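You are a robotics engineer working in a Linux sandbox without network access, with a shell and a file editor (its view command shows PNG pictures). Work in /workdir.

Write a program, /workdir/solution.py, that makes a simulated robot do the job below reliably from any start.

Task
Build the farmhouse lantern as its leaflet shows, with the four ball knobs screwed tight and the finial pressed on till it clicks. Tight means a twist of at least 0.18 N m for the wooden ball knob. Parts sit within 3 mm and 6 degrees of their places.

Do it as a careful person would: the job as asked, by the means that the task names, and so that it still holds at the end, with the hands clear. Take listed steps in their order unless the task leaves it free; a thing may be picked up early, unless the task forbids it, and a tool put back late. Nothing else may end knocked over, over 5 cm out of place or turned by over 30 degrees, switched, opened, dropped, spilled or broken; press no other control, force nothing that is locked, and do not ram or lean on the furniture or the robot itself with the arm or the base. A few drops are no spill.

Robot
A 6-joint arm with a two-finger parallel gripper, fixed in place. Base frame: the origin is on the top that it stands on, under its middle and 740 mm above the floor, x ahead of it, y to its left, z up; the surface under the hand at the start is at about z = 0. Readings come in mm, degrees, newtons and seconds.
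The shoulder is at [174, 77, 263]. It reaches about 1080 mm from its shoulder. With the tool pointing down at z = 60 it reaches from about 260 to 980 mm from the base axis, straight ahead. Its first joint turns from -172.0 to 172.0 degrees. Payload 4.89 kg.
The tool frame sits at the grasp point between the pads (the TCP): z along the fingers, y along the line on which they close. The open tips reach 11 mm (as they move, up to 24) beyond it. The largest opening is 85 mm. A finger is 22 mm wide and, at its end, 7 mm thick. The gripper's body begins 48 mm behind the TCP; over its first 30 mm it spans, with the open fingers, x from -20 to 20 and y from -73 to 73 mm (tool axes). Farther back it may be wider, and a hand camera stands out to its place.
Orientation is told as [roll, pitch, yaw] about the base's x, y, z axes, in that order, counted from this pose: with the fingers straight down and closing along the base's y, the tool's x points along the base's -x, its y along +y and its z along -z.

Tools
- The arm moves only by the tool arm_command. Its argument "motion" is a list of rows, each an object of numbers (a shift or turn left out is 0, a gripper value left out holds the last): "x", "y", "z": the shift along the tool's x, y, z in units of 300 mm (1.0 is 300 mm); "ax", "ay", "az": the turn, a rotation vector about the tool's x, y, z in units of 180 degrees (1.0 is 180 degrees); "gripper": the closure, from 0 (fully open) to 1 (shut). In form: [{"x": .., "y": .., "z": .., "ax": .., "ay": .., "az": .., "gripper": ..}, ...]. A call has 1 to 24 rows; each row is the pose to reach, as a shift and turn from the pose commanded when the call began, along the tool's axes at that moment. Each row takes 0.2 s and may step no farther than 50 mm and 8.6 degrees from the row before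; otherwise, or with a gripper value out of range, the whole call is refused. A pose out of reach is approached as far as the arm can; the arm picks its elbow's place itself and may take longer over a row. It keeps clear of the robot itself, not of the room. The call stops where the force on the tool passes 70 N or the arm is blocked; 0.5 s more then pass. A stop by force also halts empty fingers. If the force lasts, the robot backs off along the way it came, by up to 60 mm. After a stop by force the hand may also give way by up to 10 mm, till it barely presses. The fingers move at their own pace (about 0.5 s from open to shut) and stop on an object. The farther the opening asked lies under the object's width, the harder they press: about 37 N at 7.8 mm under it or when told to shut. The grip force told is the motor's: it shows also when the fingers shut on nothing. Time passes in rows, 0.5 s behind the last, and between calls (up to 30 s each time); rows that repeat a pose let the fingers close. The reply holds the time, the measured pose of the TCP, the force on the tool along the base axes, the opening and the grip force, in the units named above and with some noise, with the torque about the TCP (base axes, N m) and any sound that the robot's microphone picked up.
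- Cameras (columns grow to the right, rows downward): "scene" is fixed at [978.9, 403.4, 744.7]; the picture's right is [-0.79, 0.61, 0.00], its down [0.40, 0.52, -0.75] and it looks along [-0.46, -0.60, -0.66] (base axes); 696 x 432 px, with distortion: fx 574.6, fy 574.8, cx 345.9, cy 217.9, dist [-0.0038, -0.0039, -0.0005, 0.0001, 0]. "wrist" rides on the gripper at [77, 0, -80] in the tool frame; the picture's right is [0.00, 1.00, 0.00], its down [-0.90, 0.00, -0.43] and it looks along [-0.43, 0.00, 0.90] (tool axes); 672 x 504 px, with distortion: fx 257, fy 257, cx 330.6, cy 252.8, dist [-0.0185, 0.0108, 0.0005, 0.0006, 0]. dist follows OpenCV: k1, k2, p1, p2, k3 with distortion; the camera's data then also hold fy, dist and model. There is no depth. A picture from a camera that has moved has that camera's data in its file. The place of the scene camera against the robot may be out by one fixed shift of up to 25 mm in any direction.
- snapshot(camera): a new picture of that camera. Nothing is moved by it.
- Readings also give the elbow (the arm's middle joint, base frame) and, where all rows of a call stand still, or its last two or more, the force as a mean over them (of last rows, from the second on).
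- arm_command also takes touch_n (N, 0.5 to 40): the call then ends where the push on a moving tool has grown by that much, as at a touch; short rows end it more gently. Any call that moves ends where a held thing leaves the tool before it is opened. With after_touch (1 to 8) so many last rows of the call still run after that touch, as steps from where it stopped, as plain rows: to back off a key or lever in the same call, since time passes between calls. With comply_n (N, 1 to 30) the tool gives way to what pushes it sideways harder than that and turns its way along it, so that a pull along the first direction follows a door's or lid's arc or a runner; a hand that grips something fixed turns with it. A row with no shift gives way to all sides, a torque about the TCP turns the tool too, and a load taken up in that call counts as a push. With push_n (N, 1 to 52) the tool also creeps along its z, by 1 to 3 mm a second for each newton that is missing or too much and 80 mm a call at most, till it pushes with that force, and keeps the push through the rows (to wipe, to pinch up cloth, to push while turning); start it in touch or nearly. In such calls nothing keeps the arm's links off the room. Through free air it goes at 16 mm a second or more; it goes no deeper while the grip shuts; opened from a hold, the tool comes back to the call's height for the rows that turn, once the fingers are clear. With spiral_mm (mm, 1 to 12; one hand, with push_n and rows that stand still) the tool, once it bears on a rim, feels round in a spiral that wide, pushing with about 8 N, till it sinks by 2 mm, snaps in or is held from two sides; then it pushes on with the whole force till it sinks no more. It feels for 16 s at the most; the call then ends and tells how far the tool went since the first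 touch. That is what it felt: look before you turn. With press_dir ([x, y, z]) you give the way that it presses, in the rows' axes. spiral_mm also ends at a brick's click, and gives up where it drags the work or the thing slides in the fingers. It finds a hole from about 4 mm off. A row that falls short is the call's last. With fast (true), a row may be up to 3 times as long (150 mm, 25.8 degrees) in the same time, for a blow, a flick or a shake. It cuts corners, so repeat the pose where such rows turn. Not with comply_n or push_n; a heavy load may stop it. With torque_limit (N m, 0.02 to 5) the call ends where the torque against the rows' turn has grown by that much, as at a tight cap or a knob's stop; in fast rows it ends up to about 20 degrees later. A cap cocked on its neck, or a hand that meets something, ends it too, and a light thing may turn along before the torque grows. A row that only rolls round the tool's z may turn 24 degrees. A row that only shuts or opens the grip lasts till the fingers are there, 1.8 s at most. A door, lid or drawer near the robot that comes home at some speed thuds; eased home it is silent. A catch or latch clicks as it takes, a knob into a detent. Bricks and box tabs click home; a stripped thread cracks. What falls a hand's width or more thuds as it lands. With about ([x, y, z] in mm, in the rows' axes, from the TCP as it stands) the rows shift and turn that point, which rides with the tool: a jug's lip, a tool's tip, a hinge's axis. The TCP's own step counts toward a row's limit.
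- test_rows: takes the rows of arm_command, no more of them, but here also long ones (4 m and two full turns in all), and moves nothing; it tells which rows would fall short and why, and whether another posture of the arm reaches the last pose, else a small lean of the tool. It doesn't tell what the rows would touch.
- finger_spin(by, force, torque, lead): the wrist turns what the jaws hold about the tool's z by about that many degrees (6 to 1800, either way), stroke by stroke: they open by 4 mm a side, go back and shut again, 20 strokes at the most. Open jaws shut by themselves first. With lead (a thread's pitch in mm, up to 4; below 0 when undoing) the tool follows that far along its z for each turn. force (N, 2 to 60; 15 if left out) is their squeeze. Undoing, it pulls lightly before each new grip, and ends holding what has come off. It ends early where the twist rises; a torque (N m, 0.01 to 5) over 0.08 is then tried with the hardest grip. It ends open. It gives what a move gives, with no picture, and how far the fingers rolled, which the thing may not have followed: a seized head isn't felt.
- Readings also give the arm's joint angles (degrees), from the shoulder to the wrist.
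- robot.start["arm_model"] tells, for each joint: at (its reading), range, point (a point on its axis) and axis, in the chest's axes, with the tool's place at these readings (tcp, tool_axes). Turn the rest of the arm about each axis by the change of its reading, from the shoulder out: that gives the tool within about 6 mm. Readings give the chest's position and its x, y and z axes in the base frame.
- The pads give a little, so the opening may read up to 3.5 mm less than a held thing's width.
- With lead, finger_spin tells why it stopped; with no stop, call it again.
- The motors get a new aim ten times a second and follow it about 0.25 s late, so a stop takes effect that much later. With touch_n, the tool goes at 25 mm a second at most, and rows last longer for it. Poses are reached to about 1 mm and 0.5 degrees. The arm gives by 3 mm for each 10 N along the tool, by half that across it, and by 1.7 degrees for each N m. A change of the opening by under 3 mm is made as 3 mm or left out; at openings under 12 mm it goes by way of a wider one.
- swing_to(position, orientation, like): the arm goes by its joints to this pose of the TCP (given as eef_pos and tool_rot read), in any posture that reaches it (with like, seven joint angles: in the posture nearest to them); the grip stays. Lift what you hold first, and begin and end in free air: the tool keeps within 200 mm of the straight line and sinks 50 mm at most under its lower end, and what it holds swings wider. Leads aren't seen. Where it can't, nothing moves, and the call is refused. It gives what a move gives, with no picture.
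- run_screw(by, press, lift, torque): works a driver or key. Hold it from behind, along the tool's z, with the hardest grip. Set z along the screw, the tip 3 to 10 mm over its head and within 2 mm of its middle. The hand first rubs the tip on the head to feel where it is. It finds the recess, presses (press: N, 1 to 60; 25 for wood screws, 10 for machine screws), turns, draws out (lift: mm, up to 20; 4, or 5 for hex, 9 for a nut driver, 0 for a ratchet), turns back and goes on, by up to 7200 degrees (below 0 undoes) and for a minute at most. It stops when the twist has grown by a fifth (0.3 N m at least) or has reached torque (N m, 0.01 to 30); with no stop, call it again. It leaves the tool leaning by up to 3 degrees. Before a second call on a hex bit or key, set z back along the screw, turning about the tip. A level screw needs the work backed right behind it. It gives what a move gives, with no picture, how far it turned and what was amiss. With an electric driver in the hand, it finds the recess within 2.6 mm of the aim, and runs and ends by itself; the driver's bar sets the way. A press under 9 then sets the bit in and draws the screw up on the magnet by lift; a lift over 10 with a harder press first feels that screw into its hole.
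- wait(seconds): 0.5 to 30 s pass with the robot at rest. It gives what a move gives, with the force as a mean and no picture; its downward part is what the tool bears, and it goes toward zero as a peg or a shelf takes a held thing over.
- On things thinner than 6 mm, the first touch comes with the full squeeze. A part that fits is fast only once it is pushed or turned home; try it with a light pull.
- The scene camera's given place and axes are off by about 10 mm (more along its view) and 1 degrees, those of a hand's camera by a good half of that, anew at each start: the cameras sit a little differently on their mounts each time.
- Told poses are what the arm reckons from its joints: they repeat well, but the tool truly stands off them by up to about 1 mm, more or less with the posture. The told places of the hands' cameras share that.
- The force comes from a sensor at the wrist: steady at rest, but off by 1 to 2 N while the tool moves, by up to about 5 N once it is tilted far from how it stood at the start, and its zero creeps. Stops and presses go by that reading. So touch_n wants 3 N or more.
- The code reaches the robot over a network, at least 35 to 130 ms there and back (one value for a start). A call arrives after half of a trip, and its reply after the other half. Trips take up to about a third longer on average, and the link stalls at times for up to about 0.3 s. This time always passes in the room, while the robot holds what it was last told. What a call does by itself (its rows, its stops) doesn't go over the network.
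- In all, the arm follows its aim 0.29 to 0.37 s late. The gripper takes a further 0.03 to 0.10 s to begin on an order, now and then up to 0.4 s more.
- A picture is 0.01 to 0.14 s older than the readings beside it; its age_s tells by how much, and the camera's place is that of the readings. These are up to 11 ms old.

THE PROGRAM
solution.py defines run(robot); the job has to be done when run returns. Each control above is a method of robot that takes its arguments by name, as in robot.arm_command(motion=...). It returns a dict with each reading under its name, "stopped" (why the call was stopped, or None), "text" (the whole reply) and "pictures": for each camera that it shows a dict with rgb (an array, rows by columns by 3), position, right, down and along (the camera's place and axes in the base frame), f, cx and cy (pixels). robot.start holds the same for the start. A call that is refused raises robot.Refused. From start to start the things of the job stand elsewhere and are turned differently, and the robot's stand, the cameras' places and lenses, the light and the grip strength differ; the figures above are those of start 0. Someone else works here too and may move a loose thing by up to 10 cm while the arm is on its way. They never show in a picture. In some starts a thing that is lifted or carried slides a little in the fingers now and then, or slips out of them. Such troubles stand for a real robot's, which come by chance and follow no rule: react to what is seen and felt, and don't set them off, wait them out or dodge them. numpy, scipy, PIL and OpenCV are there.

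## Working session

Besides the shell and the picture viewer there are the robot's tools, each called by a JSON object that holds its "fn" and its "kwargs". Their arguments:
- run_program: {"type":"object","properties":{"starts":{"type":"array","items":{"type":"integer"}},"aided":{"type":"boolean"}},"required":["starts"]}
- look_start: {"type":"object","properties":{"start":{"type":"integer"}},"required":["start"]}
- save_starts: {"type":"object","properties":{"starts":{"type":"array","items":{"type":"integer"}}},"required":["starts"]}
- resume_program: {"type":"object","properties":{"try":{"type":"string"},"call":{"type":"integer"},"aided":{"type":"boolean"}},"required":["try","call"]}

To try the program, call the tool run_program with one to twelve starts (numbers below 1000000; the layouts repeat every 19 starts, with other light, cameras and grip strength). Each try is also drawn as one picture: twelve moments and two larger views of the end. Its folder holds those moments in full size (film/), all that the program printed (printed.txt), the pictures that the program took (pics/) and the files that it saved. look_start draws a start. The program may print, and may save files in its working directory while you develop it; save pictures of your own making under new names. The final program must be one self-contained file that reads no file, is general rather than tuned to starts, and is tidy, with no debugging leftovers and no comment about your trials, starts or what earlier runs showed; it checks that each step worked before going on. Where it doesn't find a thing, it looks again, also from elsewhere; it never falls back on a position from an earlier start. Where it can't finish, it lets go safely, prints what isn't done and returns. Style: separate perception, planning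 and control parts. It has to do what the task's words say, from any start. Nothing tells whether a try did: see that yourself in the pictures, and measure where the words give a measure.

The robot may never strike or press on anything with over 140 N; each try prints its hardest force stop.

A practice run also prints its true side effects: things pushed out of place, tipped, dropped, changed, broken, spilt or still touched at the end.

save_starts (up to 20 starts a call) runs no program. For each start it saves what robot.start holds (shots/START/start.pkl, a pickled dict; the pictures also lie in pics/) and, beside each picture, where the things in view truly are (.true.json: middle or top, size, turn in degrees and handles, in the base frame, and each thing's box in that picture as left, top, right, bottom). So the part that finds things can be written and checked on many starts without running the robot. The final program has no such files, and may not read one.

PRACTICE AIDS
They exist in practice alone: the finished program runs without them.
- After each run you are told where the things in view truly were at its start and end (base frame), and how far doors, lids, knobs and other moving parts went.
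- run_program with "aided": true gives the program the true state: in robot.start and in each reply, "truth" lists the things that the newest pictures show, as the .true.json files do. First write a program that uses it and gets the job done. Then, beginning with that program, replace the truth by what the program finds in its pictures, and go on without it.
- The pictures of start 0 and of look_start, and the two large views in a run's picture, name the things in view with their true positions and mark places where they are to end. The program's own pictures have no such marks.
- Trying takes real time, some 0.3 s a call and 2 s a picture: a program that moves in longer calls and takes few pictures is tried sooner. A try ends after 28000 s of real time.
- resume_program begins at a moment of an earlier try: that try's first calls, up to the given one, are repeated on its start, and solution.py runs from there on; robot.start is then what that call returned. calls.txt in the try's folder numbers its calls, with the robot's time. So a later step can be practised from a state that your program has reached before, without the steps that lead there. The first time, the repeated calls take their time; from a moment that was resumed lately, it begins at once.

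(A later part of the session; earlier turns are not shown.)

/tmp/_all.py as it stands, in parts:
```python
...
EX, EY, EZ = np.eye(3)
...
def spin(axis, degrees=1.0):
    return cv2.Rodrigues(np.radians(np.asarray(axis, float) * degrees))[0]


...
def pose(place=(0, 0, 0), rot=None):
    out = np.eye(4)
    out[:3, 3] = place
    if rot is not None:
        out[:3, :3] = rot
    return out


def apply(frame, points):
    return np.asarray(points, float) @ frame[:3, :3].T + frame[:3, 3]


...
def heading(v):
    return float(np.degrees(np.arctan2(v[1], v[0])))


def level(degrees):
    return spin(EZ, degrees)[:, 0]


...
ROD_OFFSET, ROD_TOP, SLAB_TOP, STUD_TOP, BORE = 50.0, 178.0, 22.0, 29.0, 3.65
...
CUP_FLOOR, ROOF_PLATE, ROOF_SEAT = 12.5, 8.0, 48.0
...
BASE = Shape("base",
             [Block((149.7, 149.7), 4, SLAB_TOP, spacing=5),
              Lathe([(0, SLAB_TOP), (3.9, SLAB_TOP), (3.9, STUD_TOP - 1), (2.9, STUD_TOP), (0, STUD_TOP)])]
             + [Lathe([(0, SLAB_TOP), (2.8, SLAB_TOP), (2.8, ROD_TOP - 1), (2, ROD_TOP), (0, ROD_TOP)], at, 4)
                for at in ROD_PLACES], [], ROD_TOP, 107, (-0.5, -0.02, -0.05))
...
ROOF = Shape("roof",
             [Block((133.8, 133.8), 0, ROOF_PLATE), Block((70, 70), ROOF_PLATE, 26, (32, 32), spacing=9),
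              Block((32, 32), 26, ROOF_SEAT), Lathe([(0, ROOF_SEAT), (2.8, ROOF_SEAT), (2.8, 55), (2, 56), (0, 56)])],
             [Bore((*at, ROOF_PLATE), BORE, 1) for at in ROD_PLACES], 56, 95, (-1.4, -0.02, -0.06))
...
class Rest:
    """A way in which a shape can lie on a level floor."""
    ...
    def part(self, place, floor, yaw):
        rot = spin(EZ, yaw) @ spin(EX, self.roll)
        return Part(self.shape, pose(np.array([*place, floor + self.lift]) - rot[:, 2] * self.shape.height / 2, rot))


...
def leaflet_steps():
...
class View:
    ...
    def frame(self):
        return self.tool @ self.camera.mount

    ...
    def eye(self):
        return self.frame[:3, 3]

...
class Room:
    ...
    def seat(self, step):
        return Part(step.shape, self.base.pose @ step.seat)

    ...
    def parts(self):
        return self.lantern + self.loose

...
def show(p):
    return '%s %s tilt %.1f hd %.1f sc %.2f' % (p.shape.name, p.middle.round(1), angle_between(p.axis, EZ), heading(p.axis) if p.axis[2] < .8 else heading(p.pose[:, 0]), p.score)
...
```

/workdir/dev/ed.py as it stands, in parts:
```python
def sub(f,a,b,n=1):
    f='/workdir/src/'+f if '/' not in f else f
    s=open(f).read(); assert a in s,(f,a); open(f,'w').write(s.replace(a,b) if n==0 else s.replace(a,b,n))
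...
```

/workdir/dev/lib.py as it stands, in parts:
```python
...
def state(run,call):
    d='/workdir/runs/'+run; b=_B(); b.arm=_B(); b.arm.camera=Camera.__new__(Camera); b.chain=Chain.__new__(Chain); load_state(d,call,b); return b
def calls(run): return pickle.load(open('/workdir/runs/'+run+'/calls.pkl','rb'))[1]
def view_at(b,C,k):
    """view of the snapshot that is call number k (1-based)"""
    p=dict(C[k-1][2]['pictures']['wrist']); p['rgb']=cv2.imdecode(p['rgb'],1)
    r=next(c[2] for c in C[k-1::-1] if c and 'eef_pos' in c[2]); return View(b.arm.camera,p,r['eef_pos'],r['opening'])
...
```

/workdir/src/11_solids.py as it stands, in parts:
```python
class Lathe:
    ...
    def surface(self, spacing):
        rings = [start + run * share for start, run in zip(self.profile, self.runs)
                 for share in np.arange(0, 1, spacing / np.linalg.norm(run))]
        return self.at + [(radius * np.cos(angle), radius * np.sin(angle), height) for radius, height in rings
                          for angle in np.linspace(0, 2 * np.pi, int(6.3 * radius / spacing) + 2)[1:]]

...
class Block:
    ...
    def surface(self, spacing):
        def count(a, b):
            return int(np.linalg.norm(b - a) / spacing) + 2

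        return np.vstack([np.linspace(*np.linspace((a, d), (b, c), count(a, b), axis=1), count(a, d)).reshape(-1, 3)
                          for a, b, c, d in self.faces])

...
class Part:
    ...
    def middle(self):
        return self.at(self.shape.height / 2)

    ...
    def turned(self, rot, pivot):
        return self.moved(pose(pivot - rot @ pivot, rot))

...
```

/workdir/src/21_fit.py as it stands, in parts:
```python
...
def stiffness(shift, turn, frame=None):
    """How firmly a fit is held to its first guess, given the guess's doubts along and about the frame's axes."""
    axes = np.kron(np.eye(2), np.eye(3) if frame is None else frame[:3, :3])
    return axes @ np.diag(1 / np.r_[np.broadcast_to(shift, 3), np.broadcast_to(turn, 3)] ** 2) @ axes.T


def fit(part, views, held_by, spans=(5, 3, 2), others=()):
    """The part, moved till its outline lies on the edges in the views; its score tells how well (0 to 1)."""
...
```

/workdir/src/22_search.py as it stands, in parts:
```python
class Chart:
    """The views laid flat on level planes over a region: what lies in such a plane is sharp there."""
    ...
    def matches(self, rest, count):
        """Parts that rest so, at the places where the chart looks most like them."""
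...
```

View /workdir/v/a.png

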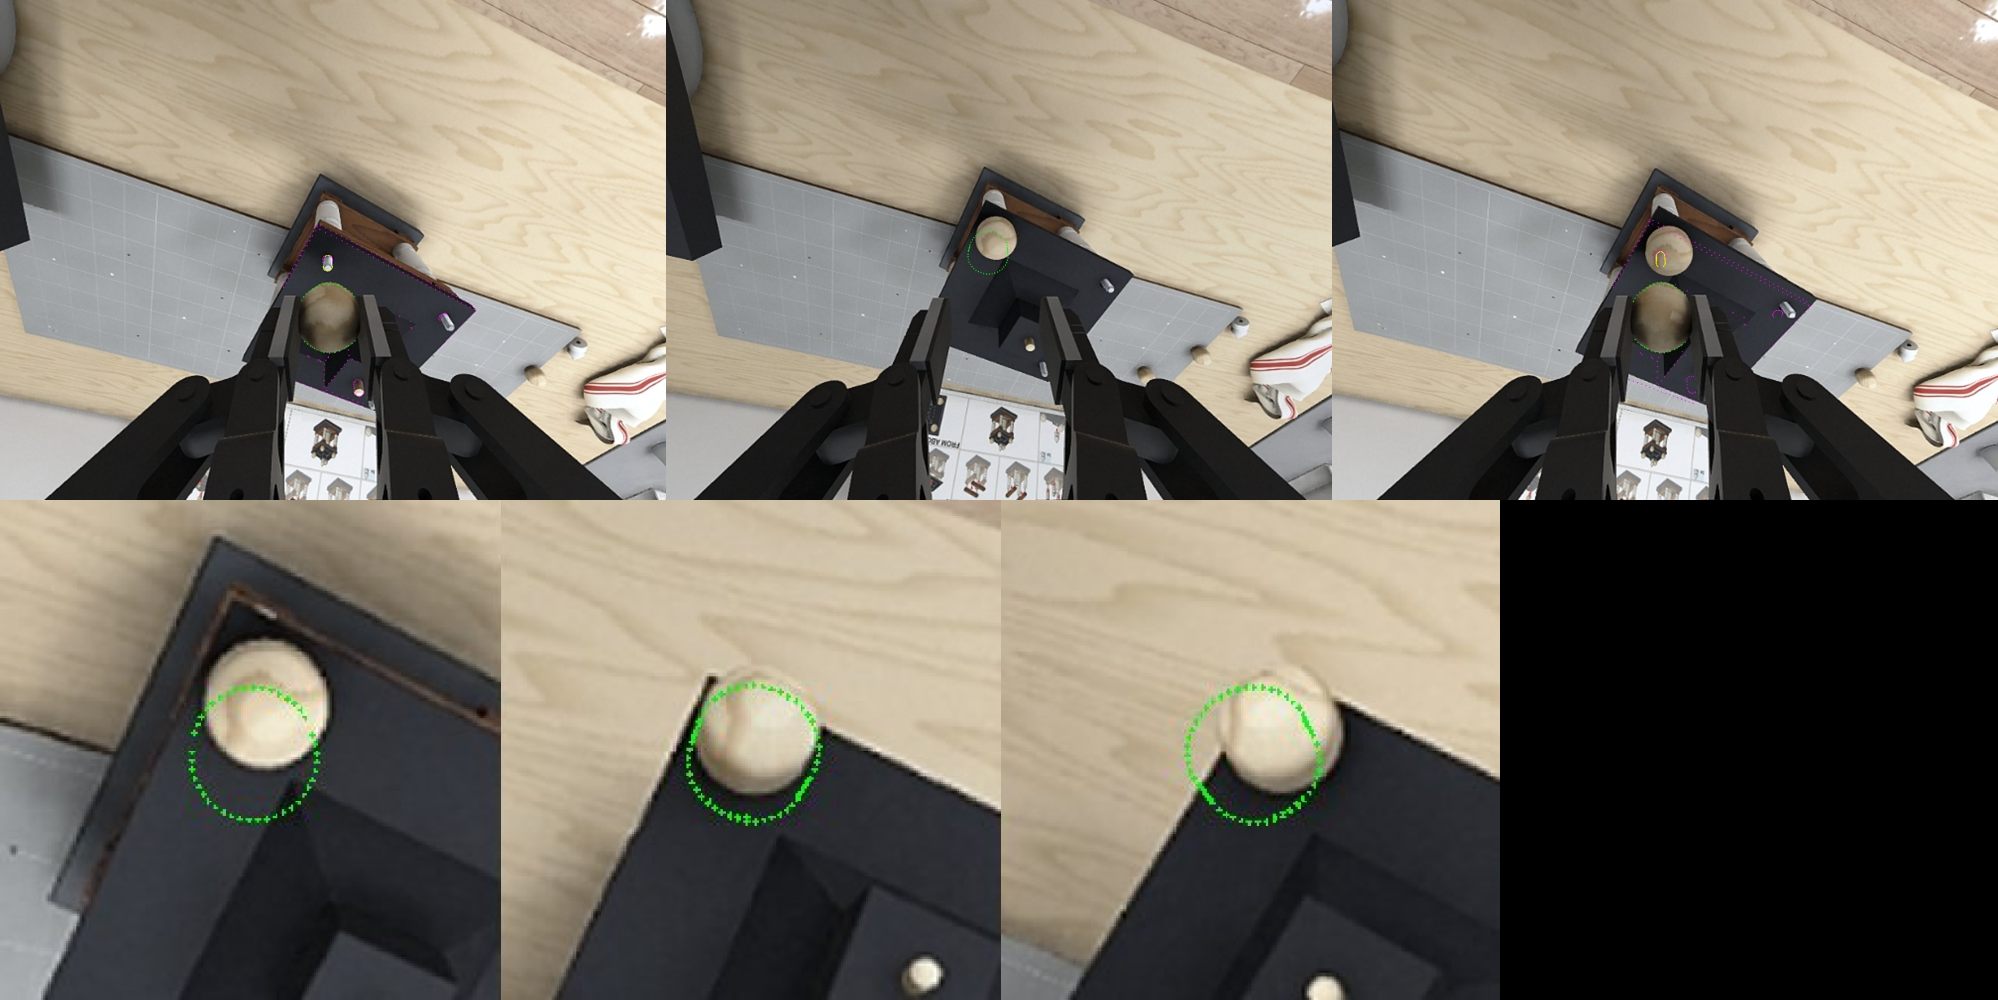

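```bash
cd /workdir && cat src/21_fit.py src/22_search.py src/23_fixtures.py
```

```text
SIGHT_STEPS = np.r_[2.0, 4, 7, 11, np.arange(16, 200, 7)]


@dataclass
class Evidence:
    """The edges that pictures show next to a part's outline."""
    offsets: np.ndarray       # pixels from the outline, three candidates for each point
    strengths: np.ndarray
    by_part: np.ndarray       # how the outline's points move in the picture when the part is nudged
    by_mount: np.ndarray      # the same for the camera's mount
    source: np.ndarray        # which view each point is from

    def weigh(self, moved, blur):
        """For each point: how well an edge supports it, and where that edge is."""
        likely = self.strengths * np.exp(-0.5 * ((self.offsets - moved[:, None]) / blur) ** 2)
        total = likely.sum(1)
        return total / (total + 0.15), (likely * self.offsets).sum(1) / (total + 1e-9)

    def score(self, moved):
        """The share of the outline that lies on edges, averaged with that share for its worst level direction."""
        support = (self.strengths * np.exp(-0.5 * ((self.offsets - moved[:, None]) / 0.8) ** 2)).max(1)
        shifts = self.by_part[:, :2]
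        shares = np.linalg.eigvals(np.linalg.solve(shifts.T @ shifts + 1e-6 * np.eye(2), shifts.T * support @ shifts))
        return float((support.mean() + shares.real.min()) / 2 * len(support) / (len(support) + 5))


def visible_outline(part, view, others=()):
    eye = view.eye
    points, tangents = part.shape.edges(apply(inv(part.pose), eye))
    points, tangents = apply(part.pose, points), tangents @ part.pose[:3, :3].T
    if len(points):
        keep = view.sees(view.project(points))
        points, tangents = points[keep], tangents[keep]
    if len(points):
        towards = unit(eye - points)
        sight = points[:, None] + towards[:, None] * SIGHT_STEPS[:, None]
        keep = abs((towards * tangents).sum(1)) < 0.97
        keep &= part.distance(sight[:, SIGHT_STEPS < part.shape.height + part.shape.radius], 1).min(1) > -0.35
        for other in others:
            if other is not part:
                keep &= other.distance(sight, 1).min(1) > 0.5
        points, tangents = points[keep], tangents[keep]
    return points, tangents


def gather(part, views, span, others=()):
    """Looks for edges within span pixels of the part's outline."""
    steps = np.arange(-span - 1, span + 1.01, 0.5)
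    rows = []
    for index, view in enumerate(views):
        points, tangents = visible_outline(part, view, others)
        if len(points) < 6:
            continue
        pixels = view.project(points)
        slopes = (view.project(points[:, None] + 0.1 * np.eye(3)) - pixels[:, None]) / 0.1
        along = unit(np.einsum("nk,nkj->nj", tangents, slopes))
        across = along[:, ::-1] * (1, -1)
        line = pixels[:, None] + across[:, None] * steps[:, None]
        colour = np.mean([view.sample(line + side * along[:, None], view.smooth) for side in (-1, 0, 1)], axis=0)
        change = (colour[:, 2:] - colour[:, :-2]) / (colour.mean((1, 2), keepdims=True) + 25)
        grey = change.mean(2)
        edge = np.sqrt(grey ** 2 + 1.5 * ((change - grey[..., None]) ** 2).sum(2)) * view.sees(line[:, 1:-1])
        before, here, after = edge[:, :-2], edge[:, 1:-1], edge[:, 2:]
        peaks = np.where((here > before) & (here >= after) & (before * after > 0), here, 0)
        offsets = steps[2:-2] + 0.25 * (before - after) / np.minimum(before - 2 * here + after, -1e-6)
        best = np.argsort(-peaks, axis=1)[:, :3]
        peaks = np.take_along_axis(peaks, best, 1) ** 2
        shift = np.einsum("nkj,nj->nk", slopes, across)
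        turning = np.radians(1.0)
        rows.append((np.clip(np.take_along_axis(offsets, best, 1), -99, 99), peaks / (peaks + 0.04 ** 2),
                     np.c_[shift, np.cross(points - part.pose[:3, 3], shift) * turning],
                     -np.c_[shift @ view.tool[:3, :3], np.cross(points - view.eye, shift) @ view.tool[:3, :3] * turning],
                     np.full(len(points), index)))
    return Evidence(*(np.concatenate(column) for column in zip(*rows))) if rows else None


def stiffness(shift, turn, frame=None):
    """How firmly a fit is held to its first guess, given the guess's doubts along and about the frame's axes."""
    axes = np.kron(np.eye(2), np.eye(3) if frame is None else frame[:3, :3])
    return axes @ np.diag(1 / np.r_[np.broadcast_to(shift, 3), np.broadcast_to(turn, 3)] ** 2) @ axes.T


def fit(part, views, held_by, spans=(5, 3, 2), others=()):
    """The part, moved till its outline lies on the edges in the views; its score tells how well (0 to 1)."""
    guess, part = part.pose, Part(part.shape, part.pose)
    for span in spans:
        evidence = gather(part, views, span, others)
        if evidence is None:
            return Part(part.shape, guess)
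        astray = np.r_[part.pose[:3, 3] - guess[:3, 3], turn_of(part.pose @ inv(guess))]
        step = np.zeros(6)
        for blur in np.geomspace(span / 2, max(span / 6, 0.5), 7):
            weight, offset = evidence.weigh(evidence.by_part @ step, blur)
            weighted = evidence.by_part.T * weight * 0.5
            step = np.linalg.solve(weighted @ evidence.by_part + held_by, weighted @ offset - held_by @ astray)
        part = Part(part.shape, nudged(part.pose, step), evidence.score(evidence.by_part @ step))
    return part


def refine_mount(camera, sightings, others):
    """Improves the camera's calibration from parts that were each fitted in several views: (part, views) pairs."""
    normal, pull = stiffness(1.5, 0.2), np.zeros(6)
    for part, views in sightings:
        evidence = gather(part, views, 2, others)
        if evidence is not None:
            weight, offset = evidence.weigh(np.zeros(len(evidence.offsets)), 0.6)
            slopes = np.c_[evidence.by_mount, evidence.by_part]
            both, right = slopes.T * weight @ slopes, slopes.T * weight @ offset
            share = both[:6, 6:] @ inv(both[6:, 6:] + stiffness(5.0, 2.0))
            normal += both[:6, :6] - share @ both[6:, :6]
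            pull += right[:6] - share @ right[6:]
    camera.mount = nudged(camera.mount, np.linalg.solve(normal, pull))


class Chart:
    """The views laid flat on level planes over a region: what lies in such a plane is sharp there."""
    STEP = 1.5

    def __init__(self, views, low, high):
        self.views, self.low = views, np.array(low, float)
        x, y = (np.arange(a, b, self.STEP) for a, b in zip(low, high))
        self.grid = np.dstack(np.meshgrid(x, y))
        self._edges, self._tones = {}, {}

    def cell(self, place):
        column, row = np.round((np.asarray(place)[..., :2] - self.low) / self.STEP).astype(int).T
        return np.clip(row, 0, len(self.grid) - 1), np.clip(column, 0, self.grid.shape[1] - 1)

    def layers(self, height):
        """For each view: the window of the chart that it sees steeply, its tones there and their weight."""
        for view in self.views:
            reach = 1.25 * (view.eye[2] - height)
            rows, columns = self.cell([view.eye[:2] - reach, view.eye[:2] + reach])
            window = np.s_[rows[0]:rows[1] + 1, columns[0]:columns[1] + 1]
            grid = self.grid[window]
            if min(grid.shape[:2]) > 8:
                points = np.dstack([grid, np.full(grid.shape[:2], height)])
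                pixels = view.project(points)
                steepness = unit(view.eye - points)[..., 2]
                seen = cv2.erode(view.sample(pixels, view.free), np.ones((5, 5), np.uint8))
                yield window, view.sample(pixels), (seen * np.maximum(steepness - 0.62, 0) ** 1.5).astype(np.float32)

    def edges(self, height):
        """Edge strength and direction (as a doubled angle), averaged over the views."""
        if height not in self._edges:
            total, weights = np.zeros(self.grid.shape[:2], np.complex64), np.full(self.grid.shape[:2], 0.02, np.float32)
            for window, tones, weight in self.layers(height):
                slope = (cv2.Sobel(tones, -1, 1, 0) + 1j * cv2.Sobel(tones, -1, 0, 1)) / 8
                doubled = (slope ** 2).sum(2)
                total[window] += weight * doubled / (abs(doubled) + 0.045 ** 2)
                weights[window] += weight
            self._edges[height] = total / weights
        return self._edges[height]

    def tones(self, height):
        """Tones averaged over the views; not a number where nothing was seen."""
        if height not in self._tones:
            total, weights = np.zeros((*self.grid.shape[:2], 3), np.float32), np.zeros((*self.grid.shape[:2], 1), np.float32)
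            for window, tones, weight in self.layers(height):
                total[window] += weight[..., None] * tones
                weights[window] += weight[..., None]
            self._tones[height] = total / np.where(weights > 1e-3, weights, np.nan)
        return self._tones[height]

    def matches(self, rest, count):
        """Parts that rest so, at the places where the chart looks most like them."""
        best, which, choices = np.zeros(self.grid.shape[:2], np.float32), np.zeros(self.grid.shape[:2], int), []
        for floor in FLOORS:
            edges = self.edges(5.0 * round((floor + rest.mark) / 5.0))
            for yaw in rest.yaws:
                part = rest.part((0, 0), floor, yaw)
                stencil = self.stencil(part, floor + rest.mark)
                likeness = cv2.filter2D(edges.real, -1, stencil.real) + cv2.filter2D(edges.imag, -1, stencil.imag)
                which[likeness > best] = len(choices)
                best = np.maximum(best, likeness)
                choices.append((floor, yaw))
        tones = np.nan_to_num(self.tones(5.0 * round((FLOORS[1] + rest.mark) / 5.0)), nan=9.0)
        best *= rest.shape.resembles(cv2.blur(tones, (int(0.5 * rest.width / self.STEP) | 1,) * 2))
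        apart = int(rest.width / self.STEP) | 1
        rows, columns = np.nonzero((best == cv2.dilate(best, np.ones((apart, apart)))) & (best > 0.12))
        order = np.argsort(-best[rows, columns])[:count]
        return [rest.part(self.grid[cell], *choices[which[cell]]) for cell in zip(rows[order], columns[order])]

    def stencil(self, part, height):
        """The part's outline near that height as seen from above, drawn the way edges() draws edges."""
        points, tangents = part.shape.edges(apply(inv(part.pose), (30.0, 20.0, 3000.0)))
        points, tangents = apply(part.pose, points), tangents @ part.pose[:3, :3].T
        keep = (abs(points[:, 2] - height) < 9) & (abs(tangents[:, 2]) < 0.7)
        half = int(abs(points[keep, :2]).max() / self.STEP) + 4
        stencil = np.zeros((2 * half + 1, 2 * half + 1), np.complex64)
        columns, rows = (np.round(points[keep, :2] / self.STEP).astype(int) + half).T
        np.add.at(stencil, (rows, columns), np.exp(2j * np.arctan2(tangents[keep, 0], -tangents[keep, 1])) / keep.sum())
        return ndimage.gaussian_filter(stencil, 0.7)


def balance_colours(camera, views, low, high):
    """Takes the grey mat as the measure of all colours."""
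    tones = Chart(views, low, high).tones(FLOORS[1]).reshape(-1, 3)
    tones = tones[np.isfinite(tones[:, 0])]
    warmth = tones[:, 1] + tones[:, 2]
    greys = tones[warmth < np.percentile(warmth, 40)]
    light, red, yellow = np.median(greys[greys[:, 0] > np.median(greys[:, 0]) - 0.15], axis=0)
    camera.cast = camera.cast + np.float32(light + np.array([2 * red + yellow, yellow - red, -red - 2 * yellow]) / 3)
    for view in views:
        view.refresh()


def best_views(part, views, count=5):
    """The views that show the part largest."""
    corners = part.middle + 0.6 * part.shape.radius * np.array([EX, -EX, EY, -EY, 0 * EZ])
    showing = [view for view in views if view.sees(view.project(corners)).sum() >= 4]
    return sorted(showing, key=lambda view: np.linalg.norm(view.eye - part.middle))[:count]


def colour_match(part, views, others=()):
    """How well the colour inside the part's outline suits its shape (0 to 1)."""
    tones = []
    for view in views:
        points = visible_outline(part, view, others)[0]
        if len(points) >= 6:
            points = (points + points[np.arange(len(points)) * 7 % len(points)]) / 2
            pixels = view.project(points[part.distance(points) < 0.5])
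            if len(pixels):
                tones.append(view.sample(pixels)[view.sees(pixels)])
    return float(part.shape.resembles(np.median(np.vstack(tones), axis=0))) if tones else 0.0


def overlaps(first, second):
    return bool(min(first.distance(second.middle[None])[0] - min(second.shape.radius, 12),
                    second.distance(first.middle[None])[0] - min(first.shape.radius, 12)) < -5
                or np.linalg.norm((first.middle - second.middle)[:2]) < 15)


def tidied(part):
    """The same part in a plainer frame: right way up where both ends are alike; if round, square or with y level."""
    if part.shape in (RAIL, SPINDLE) and part.axis[2] < 0:
        part = Part(part.shape, part.pose @ pose((0, 0, part.shape.height), spin(EX, 180)), part.score)
    if part.shape in GRIPS and GRIPS[part.shape].turns is ROUND:
        square = np.radians(part.tilt) * part.shape.radius < 3.5 and np.radians(part.tilt) * part.shape.height < 8
        rot = np.eye(3) if square else spin(EZ, heading(part.axis)) @ spin(EY, part.tilt)
        part = part.turned(rot @ part.pose[:3, :3].T, part.middle)
    return part


def variants(part):
    """Ways in which a roughly fitted part may truly lie: a knob on any facet, the others rocked by the mat's edge."""
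    if part.shape is KNOB:
        return [part.turned(spin(EZ, yaw) @ spin(EY, roll) @ part.pose[:3, :3].T, part.middle)
                for roll in (0, 54, 90, 130, 180) for yaw in range(0, 360, 30 if roll % 180 else 360)]
    along = level(heading(part.pose[:3, 0] if abs(part.pose[2, 0]) < 0.7 else part.axis))
    rocks = [spin(np.cross(EZ, way), side * np.degrees(9 / np.ptp(part.surface @ way)))
             for way in (along, np.cross(EZ, along)) for side in (-1, 1)]
    pivot = np.array([*part.middle[:2], 15.0])
    return [part.turned(rock, pivot).moved(pose(lift * EZ)) for rock in [np.eye(3)] + rocks for lift in (0, -4, 4)]


def is_grounded(part):
    return FLOORS[0] - 4 < part.surface[:, 2].min() < FLOORS[1] + (7 if part.shape is BASE else 3)


def examine(part, views, others):
    """The best fit of a part near its last known pose, in views from several sides."""
    rough = fit(part, views, stiffness(4, 2), (10, 5, 3), others)
    best = max((fit(guess, views, stiffness(4, 5), (6, 3, 2), others) for guess in variants(rough)),
               key=lambda option: option.score * (1 if is_grounded(option) else 0.7))
    best.score *= colour_match(best, views, others) ** 0.25
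    return tidied(best)


def credible(part):
    """Whether the part's fit is good enough to believe in it; a bare wooden knob is faint on a wooden table."""
    return part.score > (0.3 if part.shape is KNOB else 0.45)


def find_parts(views, low, high, wanted, known=()):
    """Searches a region for so many parts of each wanted shape, apart from the known ones."""
    chart, candidates = Chart(views, low, high), []
    for rest in RESTS:
        for guess in chart.matches(rest, wanted[rest.shape] + 3) if wanted.get(rest.shape) else ():
            if not any(overlaps(guess, other) for other in known):
                near = best_views(guess, views)
                part = fit(guess, near, stiffness(5.0, (5.0, 5.0, 8.0)), (6, 4, 2, 2), known)
                part.score *= colour_match(part, near, known) ** 0.25
                candidates.append(part)
    found = []
    for part in sorted(candidates, key=lambda candidate: -candidate.score):
        if (part.score > 0.3 and sum(other.shape is part.shape for other in found) < wanted[part.shape]
                and not any(overlaps(part, other) for other in found)):
            found.append(part)
    return [tidied(part) for part in found]


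def fit_held(part, view):
    """A part in the hand (given in the tool's frame) as a view shows it; it may have slid or swung between the pads."""
    doubts = stiffness((3, 1, 1.5), (0.7, 3, 0.7), view.tool)
    best = fit(part.moved(view.tool), [view], doubts, (14, 7, 4, 2, 2))
    if best.score < 0.6:
        pads = (0, 0, tip_reach(view.opening) - 8)
        for swing, sink in itertools.product((0, -9, 9, -18, 18), (0, 6)):
            other = fit(part.turned(spin(EY, swing), pads).moved(view.tool @ pose(sink * EZ)), [view], doubts, (14, 7, 4, 2, 2))
            best = other if other.score > best.score + 0.05 else best
    return best


class Fixtures:
    """What stands on the table besides the kit: the mat, the leaflet and any other clutter."""
    CLUTTER_HEIGHT, LEAFLET_HEIGHT = 45.0, 310.0

    def __init__(self, chart, specks, large_parts):
        self.chart = chart
        tones = chart.tones(10.0)
        seen = np.isfinite(tones[..., 0])
        tones = np.nan_to_num(tones)
        floor = np.dstack([chart.grid, np.full(seen.shape, FLOORS[1])])
        for part in large_parts:
            seen &= part.distance(floor) > 15
        self.mat_frame, self.mat_half = self.find_mat(seen & (abs(tones + (0.3, 0, 0)) < (0.45, 0.05, 0.08)).all(2))
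        odd = seen & (abs(tones[..., 1:] - TABLE_TONE[1:]) > 0.075).any(2) & (self.inside_mat(floor) < -4)
        odd = cv2.morphologyEx(odd.astype(np.uint8), cv2.MORPH_CLOSE, np.ones((7, 7)))
        self.clutter = cv2.morphologyEx(odd, cv2.MORPH_OPEN, np.ones((31, 31))) > 0
        leaflet = self.find_leaflet(specks)
        tops = floor[::4, ::4][self.clutter[::4, ::4]]
        if len(leaflet):
            tops = tops[np.linalg.norm(tops[:, None, :2] - leaflet[::7, :2], axis=2).min(1) > 25]
        mat = Block(2 * self.mat_half, 0, FLOORS[1]).surface(4.0)
        self.points = np.vstack([leaflet, apply(self.mat_frame, mat[mat[:, 2] == FLOORS[1]])]
                                + [tops * (1, 1, 0) + z * EZ for z in (20, self.CLUTTER_HEIGHT)])

    def find_mat(self, grey):
        """The rectangle of the large grey patches: its frame and its half sides."""
        labels, _ = ndimage.label(cv2.morphologyEx(grey.astype(np.uint8), cv2.MORPH_OPEN, np.ones((11, 11))))
        cells = self.chart.grid[(labels > 0) & (np.bincount(labels.ravel())[labels] > 8000)]
        bins = np.arange(-1500, 1500, 0.5)

        def profiles(yaw):
            return [ndimage.gaussian_filter1d(np.histogram(along, bins)[0].astype(float), 4)
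                    for along in (cells @ spin(EZ, yaw)[:2, :2]).T]

        yaw = max(np.arange(-45, 45, 0.5), key=lambda angle: sum((np.diff(p) ** 2).sum() for p in profiles(angle)))
        limits = np.array([bins[np.flatnonzero(p > 0.15 * p.max())[[0, -1]]] for p in profiles(yaw)])
        return pose(rot=spin(EZ, yaw)) @ pose((*limits.mean(1), 0)), np.diff(limits)[:, 0] / 2

    def find_leaflet(self, specks):
        """Points on the leaning leaflet, from the plane of the specks on it and from its foot in the chart."""
        specks = specks[(specks[:, 2] > 25) & self.clutter[self.chart.cell(specks)]]
        if len(specks) < 20:
            return np.zeros((0, 3))
        triples = specks[np.random.default_rng(0).integers(len(specks), size=(400, 3))]
        normals = unit(np.cross(triples[:, 1] - triples[:, 0], triples[:, 2] - triples[:, 0]))
        agree = abs(specks @ normals.T - (normals * triples[:, 0]).sum(1)) < 3
        specks = specks[agree[:, np.argmax(agree.sum(0) * (abs(normals[:, 2]) < 0.7) * normals.any(1))]]
        middle = specks.mean(0)
        normal = np.linalg.svd(specks - middle, full_matrices=False)[2][2]
        along = unit(np.cross(EZ, normal))
        up = np.cross(normal, along) / np.cross(normal, along)[2]
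        line = middle - up * middle[2] + np.arange(-350, 351, 5.0)[:, None] * along
        covered = self.clutter[self.chart.cell(line + 20 * unit(up * (1, 1, 0)))]
        covered[len(line) // 2] = True
        line = line[max(np.argmax(covered) - 1, 0):len(line) - np.argmax(covered[::-1]) + 1]
        return (line[:, None] + np.arange(0, self.LEAFLET_HEIGHT, 5.0)[:, None] * up).reshape(-1, 3)

    def inside_mat(self, points):
        return (self.mat_half - abs(apply(inv(self.mat_frame), points)[..., :2])).min(-1)

    def floor(self, points):
        return np.where(self.inside_mat(points) > 0, FLOORS[1], FLOORS[0])
```

```bash
cd /workdir && cat src/11_solids.py src/20_camera.py
```

```text
class Lathe:
    """A turned solid about an upright axis; its profile (radius, height) runs from the foot's middle to the top's."""

    def __init__(self, profile, at=(0.0, 0.0), spacing=2.0):
        self.profile = np.array(profile, float)
        self.at = np.array([*at, 0.0])
        self.spacing = spacing
        self.runs = np.diff(self.profile, axis=0)
        self.normals = unit(self.runs)[:, ::-1] * (1, -1)

    def distance(self, points):
        local = points - self.at
        flat = np.stack([np.hypot(local[..., 0], local[..., 1]), local[..., 2]], -1)[..., None, :] - self.profile[:-1]
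        share = np.clip((flat * self.runs).sum(-1) / (self.runs ** 2).sum(-1), 0, 1)
        gap = np.linalg.norm(flat - share[..., None] * self.runs, axis=-1).min(-1)
        rise = flat[..., 1] / np.where(self.runs[:, 1] == 0, 1e-9, self.runs[:, 1])
        crossings = ((rise >= 0) & (rise < 1) & (flat[..., 0] < rise * self.runs[:, 0])).sum(-1)
        return np.where(crossings % 2 == 1, -gap, gap)

    def surface(self, spacing):
        rings = [start + run * share for start, run in zip(self.profile, self.runs)
                 for share in np.arange(0, 1, spacing / np.linalg.norm(run))]
        return self.at + [(radius * np.cos(angle), radius * np.sin(angle), height) for radius, height in rings
                          for angle in np.linspace(0, 2 * np.pi, int(6.3 * radius / spacing) + 2)[1:]]

    def edges(self, eye):
        """Points and tangents of the outline and the sharp rims, as seen from the eye."""
        eye = eye - self.at
        reach, bearing = np.hypot(*eye[:2]), np.arctan2(eye[1], eye[0])
        points, tangents = [], []
        for start, run, normal in zip(self.profile, self.runs, self.normals):
            cosine = (start[0] - normal[1] / normal[0] * (eye[2] - start[1])) / reach if abs(normal[0]) > 0.1 else 2.0
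            if abs(cosine) < 0.98:
                count = int(np.clip(np.linalg.norm(run) / self.spacing, 1, 30))
                line = start + run * ((np.arange(count) + 0.5) / count)[:, None]
                for angle in bearing + np.arccos(cosine) * np.array([-1, 1]):
                    plane = np.array([[np.cos(angle), np.sin(angle), 0], EZ])
                    points.append(line @ plane)
                    tangents.append(np.tile(unit(run) @ plane, (count, 1)))
        for (radius, height), below, above in zip(self.profile[1:], self.normals, self.normals[1:]):
            if below[0] * above[1] - below[1] * above[0] <= 0 or radius < 1:
                continue
            angles = np.linspace(0, 2 * np.pi, int(np.clip(6.3 * radius / self.spacing, 12, 48)), endpoint=False)
            out = np.c_[np.cos(angles), np.sin(angles), 0 * angles]
            facing = [n[0] * (out @ eye - radius) + n[1] * (eye[2] - height) > 0 for n in (below, above)]
            shown = facing[0] | facing[1] if below @ above < 0.4 else facing[0] ^ facing[1]
            points.append((radius * out + height * EZ)[shown])
            tangents.append(np.cross(EZ, out)[shown])
        return np.vstack(points) + self.at, np.vstack(tangents)


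class Block:
    """A box, or a box that narrows upwards."""

    def __init__(self, foot, low, high, top=None, spacing=4.0):
        signs = np.array([(1, 1), (-1, 1), (-1, -1), (1, -1)]) / 2
        self.corners = np.vstack([np.c_[signs * foot, [low] * 4], np.c_[signs * (top or foot), [high] * 4]])
        faces = [(3, 2, 1, 0), (4, 5, 6, 7)] + [(k, (k + 1) % 4, 4 + (k + 1) % 4, 4 + k) for k in range(4)]
        self.faces = corners = self.corners[np.array(faces)]
        self.normals = unit(np.cross(corners[:, 1] - corners[:, 0], corners[:, 2] - corners[:, 1]))
        self.offsets = (self.normals * corners[:, 0]).sum(1)
        points, tangents, sides = [], [], []
        for (i, first), (j, second) in itertools.combinations(enumerate(faces), 2):
            shared = sorted(set(first) & set(second))
            if len(shared) == 2:
                a, b = self.corners[shared]
                count = max(int(np.linalg.norm(b - a) / spacing), 1)
                points += list(a + (b - a) * ((np.arange(count) + 0.5) / count)[:, None])
                tangents += [unit(b - a)] * count
                sides += [(i, j)] * count
        self.points, self.tangents, self.sides = np.array(points), np.array(tangents), np.array(sides)

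    def distance(self, points):
        beyond = points @ self.normals.T - self.offsets
        return np.linalg.norm(np.maximum(beyond, 0), axis=-1) + np.minimum(beyond.max(-1), 0)

    def surface(self, spacing):
        def count(a, b):
            return int(np.linalg.norm(b - a) / spacing) + 2

        return np.vstack([np.linspace(*np.linspace((a, d), (b, c), count(a, b), axis=1), count(a, d)).reshape(-1, 3)
                          for a, b, c, d in self.faces])

    def edges(self, eye):
        shown = (self.normals @ eye > self.offsets)[self.sides].any(1)
        return self.points[shown], self.tangents[shown]


class Bore:
    """The mouth of a hole in a level face that looks up (+1) or down (-1)."""

    def __init__(self, place, radius, facing):
        angles = np.linspace(0, 2 * np.pi, 20, endpoint=False)
        out = np.c_[np.cos(angles), np.sin(angles), 0 * angles]
        self.place, self.facing = np.array(place, float), facing
        self.points, self.tangents = self.place + radius * out, np.cross(EZ, out)

    def edges(self, eye):
        count = len(self.points) if unit(eye - self.place)[2] * self.facing > 0.25 else 0
        return self.points[:count], self.tangents[:count]


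@dataclass(eq=False)
class Shape:
    name: str
    solids: list
    bores: list
    height: float
    radius: float
    tone: tuple               # as View.tones gives it

    def surface(self):
        return np.vstack([solid.surface(4.0) for solid in self.solids])

    def resembles(self, tones):
        return np.nan_to_num(np.exp(-0.5 * (((tones - self.tone) / (0.35, 0.07, 0.07)) ** 2).sum(-1)))

    def distance(self, points):
        return np.min([solid.distance(points) for solid in self.solids], axis=0)

    def edges(self, eye):
        points, tangents = zip(*(piece.edges(eye) for piece in self.solids + self.bores))
        return np.vstack(points), np.vstack(tangents)


@dataclass(eq=False)
class Part:
    """A shape at a pose; the shape's origin is the middle of its foot."""
    shape: Shape
    pose: np.ndarray
    score: float = 0.0

    @property
    def axis(self):
        return self.pose[:3, 2]

    @property
    def middle(self):
        return self.at(self.shape.height / 2)

    @property
    def tilt(self):
        return angle_between(self.axis, EZ)

    @property
    def surface(self):
        return apply(self.pose, self.shape.surface)

    def at(self, height, x=0.0, y=0.0):
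        return apply(self.pose, (x, y, height))

    def moved(self, frame):
        return Part(self.shape, frame @ self.pose, self.score)

    def turned(self, rot, pivot):
        return self.moved(pose(pivot - rot @ pivot, rot))

    def distance(self, points, exact=40.0):
        """Distance from the part's surface; beyond the exact range it may be told too small."""
        local = apply(inv(self.pose), points)
        out = np.maximum(np.hypot(local[..., 0], local[..., 1]) - self.shape.radius,
                         np.maximum(-local[..., 2], local[..., 2] - self.shape.height))
        near = out < exact
        if near.any():
            out[near] = self.shape.distance(local[near])
        return out


# ======================================================================================================================
# Perception
# ======================================================================================================================

class Camera:
    """The hand camera: its lens, its place on the hand and its colour cast."""

    def __init__(self, picture, tool):
        self.focal = np.array([picture["f"], picture.get("fy", picture["f"])], float)
        self.centre = np.array([picture["cx"], picture["cy"]], float)
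        self.dist = np.array(picture.get("dist", np.zeros(5)), float)
        self.size = np.array(picture["rgb"].shape[1::-1])
        self.told_mount = pose(CAMERA_PLACE, tool[:3, :3].T @ self.told_axes(picture))
        self.mount = self.told_mount
        self.cast = np.zeros(3, np.float32)

    @staticmethod
    def told_axes(picture):
        return Rotation.from_matrix(np.c_[picture["right"], picture["down"], picture["along"]]).as_matrix()

    def pixels(self, local):
        """Pixels of points given in the camera's frame; those out of its field go far outside the picture."""
        xy = local[..., :2] / np.maximum(local[..., 2:], 1e-3)
        xy = np.clip(xy, -2.5, 2.5)
        x, y = xy[..., 0], xy[..., 1]
        k1, k2, p1, p2, k3 = self.dist
        r2 = x * x + y * y
        gain = 1 + r2 * (k1 + r2 * (k2 + r2 * k3))
        bent = np.stack([x * gain + 2 * p1 * x * y + p2 * (r2 + 2 * x * x),
                         y * gain + p1 * (r2 + 2 * y * y) + 2 * p2 * x * y], -1)
        return bent * self.focal + self.centre

    def rays(self, pixels):
        matrix = np.array([[self.focal[0], 0, self.centre[0]], [0, self.focal[1], self.centre[1]], [0, 0, 1]])
        xy = cv2.undistortPoints(np.asarray(pixels, float).reshape(-1, 1, 2), matrix, self.dist)[:, 0]
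        return np.c_[xy, np.ones(len(xy))]


class View:
    """One picture of the hand camera, with the pose of the hand that took it."""

    def __init__(self, camera, picture, place, opening):
        self.camera = camera
        self.rgb = np.ascontiguousarray(picture["rgb"])
        self.tool = pose(place, camera.told_axes(picture) @ camera.told_mount[:3, :3].T)
        self.opening = opening
        self.smooth = cv2.GaussianBlur(self.rgb.astype(np.float32), (0, 0), 0.6)
        self._free = self._tones = None

    def refresh(self):
        self._free = self._tones = None

    @property
    def frame(self):
        return self.tool @ self.camera.mount

    @property
    def eye(self):
        return self.frame[:3, 3]

    def project(self, points):
        return self.camera.pixels(apply(inv(self.frame), points))

    def rays(self, pixels):
        return unit(self.camera.rays(pixels) @ self.frame[:3, :3].T)

    @property
    def tones(self):
        """Log brightness, redness and yellowness, freed of the colour cast."""
        if self._tones is None:
            log = np.log(self.smooth + 12.0) - self.camera.cast
            r, g, b = log[..., 0], log[..., 1], log[..., 2]
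            self._tones = np.dstack([(r + g + b) / 3, r - g, g - b])
        return self._tones

    @property
    def free(self):
        """1 where the picture is not hidden by the hand itself."""
        if self._free is None:
            mask = np.ones(self.rgb.shape[:2], np.uint8)
            for block in finger_blocks(self.opening):
                outline = self.camera.pixels(apply(inv(self.camera.mount), block))
                cv2.fillConvexPoly(mask, cv2.convexHull(np.round(outline).astype(np.int32)), 0)
            mask[[0, -1]] = mask[:, [0, -1]] = 0
            self._free = cv2.erode(mask, np.ones((5, 5), np.uint8))
        return self._free

    def sample(self, pixels, image=None):
        pixels = np.asarray(pixels, np.float32)
        grid = pixels if pixels.ndim == 3 else pixels[:, None]
        out = cv2.remap(self.tones if image is None else image, grid, None, cv2.INTER_LINEAR)
        return out if pixels.ndim == 3 else out[:, 0]

    def sees(self, pixels):
        return self.sample(pixels, self.free) > 0


def matched_rays(views):
    """Pairs of rays (in the camera's frame) that see the same speck of the room in two views."""
    sift = cv2.SIFT_create(1200, contrastThreshold=0.012, enable_precise_upscale=True)
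    found = []
    for view in views:
        mask = cv2.erode(view.free, np.ones((41, 41), np.uint8))
        marks, looks = sift.detectAndCompute(cv2.cvtColor(view.rgb, cv2.COLOR_RGB2GRAY), mask)
        found.append((view.camera.rays([m.pt for m in marks]), looks) if len(marks) > 8 else None)
    matcher, pairs = cv2.BFMatcher(), []
    for i, j in itertools.combinations(range(len(views)), 2):
        if found[i] and found[j]:
            for best, second in matcher.knnMatch(found[i][1], found[j][1], k=2):
                if best.distance < 0.72 * second.distance:
                    pairs.append((i, j, *found[i][0][best.queryIdx], *found[j][0][best.trainIdx]))
    return np.array(pairs).reshape(-1, 8)


def calibrate(camera, views):
    """Finds where the camera truly sits on the hand; gives the specks that it located on the way."""
    pairs = matched_rays(views)
    tools = np.array([view.tool for view in views])

    def meet(step, pairs):
        frames = tools @ nudged(camera.told_mount, step)
        first, second = frames[pairs[:, 0].astype(int)], frames[pairs[:, 1].astype(int)]
        a = np.einsum("nij,nj->ni", first[:, :3, :3], pairs[:, 2:5])
        b = np.einsum("nij,nj->ni", second[:, :3, :3], pairs[:, 5:8])
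        across, apart = np.cross(a, b), second[:, :3, 3] - first[:, :3, 3]
        square = (across ** 2).sum(1) + 1e-12
        far_a = (np.cross(apart, b) * across).sum(1) / square
        far_b = (np.cross(apart, a) * across).sum(1) / square
        miss = (apart * across).sum(1) / np.sqrt(square) / (np.hypot(far_a, far_b) + 1e-6) * camera.focal[0]
        return miss, first[:, :3, 3] + far_a[:, None] * a

    miss, specks = meet(np.zeros(6), pairs)
    pairs = pairs[(abs(miss) < 16) & (specks[:, 2] > -50) & (specks[:, 2] < 280)]
    if len(pairs) < 60:
        raise Trouble("the hand camera could not be calibrated")
    step = np.zeros(6)
    for scale in (4.0, 1.2, 0.35):
        step = least_squares(lambda s: meet(s, pairs)[0], step, loss="cauchy", f_scale=scale).x
    miss, specks = meet(step, pairs)
    on_table = pairs[(abs(miss) < 0.6) & (abs(specks[:, 2]) < 4.5)]
    step = least_squares(lambda s: np.r_[meet(s, pairs)[0], 0.1 * meet(s, on_table)[1][:, 2]], step,
                         loss="cauchy", f_scale=0.35).x
    camera.mount = nudged(camera.told_mount, step)
    for view in views:
        view.refresh()
    miss, specks = meet(step, pairs)
    return specks[abs(miss) < 0.6]
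```

```bash
cd /workdir && cat dev/ed.py && cat > /tmp/e.py <<'E'
exec(open('/workdir/dev/ed.py').read())
sub('11_solids.py','''    def moved(self, frame):
        return Part(self.shape, frame @ self.pose, self.score)
''','''    def edges(self, eye):
        points, tangents = self.shape.edges(apply(inv(self.pose), eye))
        return apply(self.pose, points), tangents @ self.pose[:3, :3].T

    def moved(self, frame):
        return Part(self.shape, frame @ self.pose, self.score)
''')
sub('11_solids.py','''@dataclass(eq=False)
class Part:''','''class Assembly(Shape):
    """Parts that are joined, taken as one shape."""

    def __init__(self, parts):
        self.surface = np.vstack([part.surface for part in parts])
        super().__init__("assembly", parts, [], self.surface[:, 2].max(), parts[0].shape.radius, parts[0].shape.tone)

    def resembles(self, tones):
        return 1.0

    def distance(self, points):
        return np.min([part.distance(points, 1.0) for part in self.solids], axis=0)

    def edges(self, eye):
        return tuple(array[::1 + len(self.solids) // 5] for array in super().edges(eye))


@dataclass(eq=False)
class Part:''')
sub('21_fit.py','''    points, tangents = part.shape.edges(apply(inv(part.pose), eye))
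    points, tangents = apply(part.pose, points), tangents @ part.pose[:3, :3].T
''','''    points, tangents = part.edges(eye)
''')
sub('22_search.py','''        points, tangents = part.shape.edges(apply(inv(part.pose), (30.0, 20.0, 3000.0)))
        points, tangents = apply(part.pose, points), tangents @ part.pose[:3, :3].T
''','''        points, tangents = part.edges((30.0, 20.0, 3000.0))
''')
sub('22_search.py','''def fit_held(part, view):''','''def find_base(base, steps, views, others):
    """The base with these steps built on it, as the views show it; it may have rocked or have been moved."""
    lantern = Assembly([Part(BASE, np.eye(4))] + [Part(step.shape, step.seat) for step in steps])

    def fitted(frame):
        rocks = [np.zeros(3)] + [3 * level(way) for way in range(0, 360, 90)]
        return max((fit(Part(lantern, frame).turned(spin(rock), frame[:3, 3]), views, stiffness(5, 4), (12, 7, 4, 2, 2), others)
                    for rock in rocks), key=lambda option: option.score)

    best = fitted(base.pose)
    if best.score < 0.45:
        rim = max([SLAB_TOP] + [step.seat[2, 3] + ROOF_PLATE for step in steps if step.shape is ROOF])
        chart = Chart(views, base.middle[:2] - 240, base.middle[:2] + 240)
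        for match in chart.matches(Rest(lantern, 0, lantern.height / 2, rim, 20, range(0, 90, 3)), 3):
            turn = 90 * round((heading(base.pose[:3, 0]) - heading(match.pose[:3, 0])) / 90)
            best = max(best, fitted(match.pose @ pose(rot=spin(EZ, turn))), key=lambda option: option.score)
    return Part(BASE, best.pose, best.score)


def fit_held(part, view):''')
E
python /tmp/e.py && cat > /tmp/t.py <<'E'
exec(open('/workdir/dev/lib.py').read())
run='018_start6'; b=state(run,422); C=calls(run)
ks=[k+1 for k,c in enumerate(C) if c[0]=='snapshot' and 453<=k+1<=500]; print(ks)
steps=leaflet_steps()
print(show(b.room.base))
for kk in ([456,459,462],[k for k in ks if k>483][:4]):
    V=[view_at(b,C,k) for k in kk]
    for off in ((0,0,0),(60,-70,0)):
        t=time.time(); base=b.room.base.moved(pose(off)); base=base.turned(spin(EZ,off[0]/4),base.middle)
        r=find_base(base,steps[:15],V,b.room.loose); print(kk,show(r),r.axis,time.time()-t)
E
export OMP_NUM_THREADS=1 OPENBLAS_NUM_THREADS=1; python /tmp/t.py
```

```text
def sub(f,a,b,n=1):
    f='/workdir/src/'+f if '/' not in f else f
    s=open(f).read(); assert a in s,(f,a); open(f,'w').write(s.replace(a,b) if n==0 else s.replace(a,b,n))
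def cut(f,a,b,new):
    """replace from a up to (not including) b; b=None: to the end"""
    f='/workdir/src/'+f if '/' not in f else f
    s=open(f).read(); i=s.index(a); j=len(s) if b is None else s.index(b,i+1); open(f,'w').write(s[:i]+new+s[j:])
[453, 456, 459, 462, 465, 468, 471, 474, 478, 483, 492, 495, 498]
base [ 494.  -127.2   95.6] tilt 2.6 hd 81.2 sc 0.80
[456, 459, 462] base [ 494.  -118.    95.1] tilt 4.7 hd 80.8 sc 0.74 [0.   0.08 1.  ] 2.5670342445373535
[456, 459, 462] base [ 494.  -118.    95.1] tilt 4.6 hd 80.8 sc 0.74 [0.   0.08 1.  ] 11.094051837921143
[492, 495, 498] base [ 494.  -118.4   96.1] tilt 4.9 hd 81.0 sc 0.73 [0.   0.09 1.  ] 1.0467309951782227
[492, 495, 498] base [ 555.  -187.4   92.2] tilt 5.9 hd 96.2 sc 0.11 [-0.01  0.1   0.99] 2.0594322681427
```

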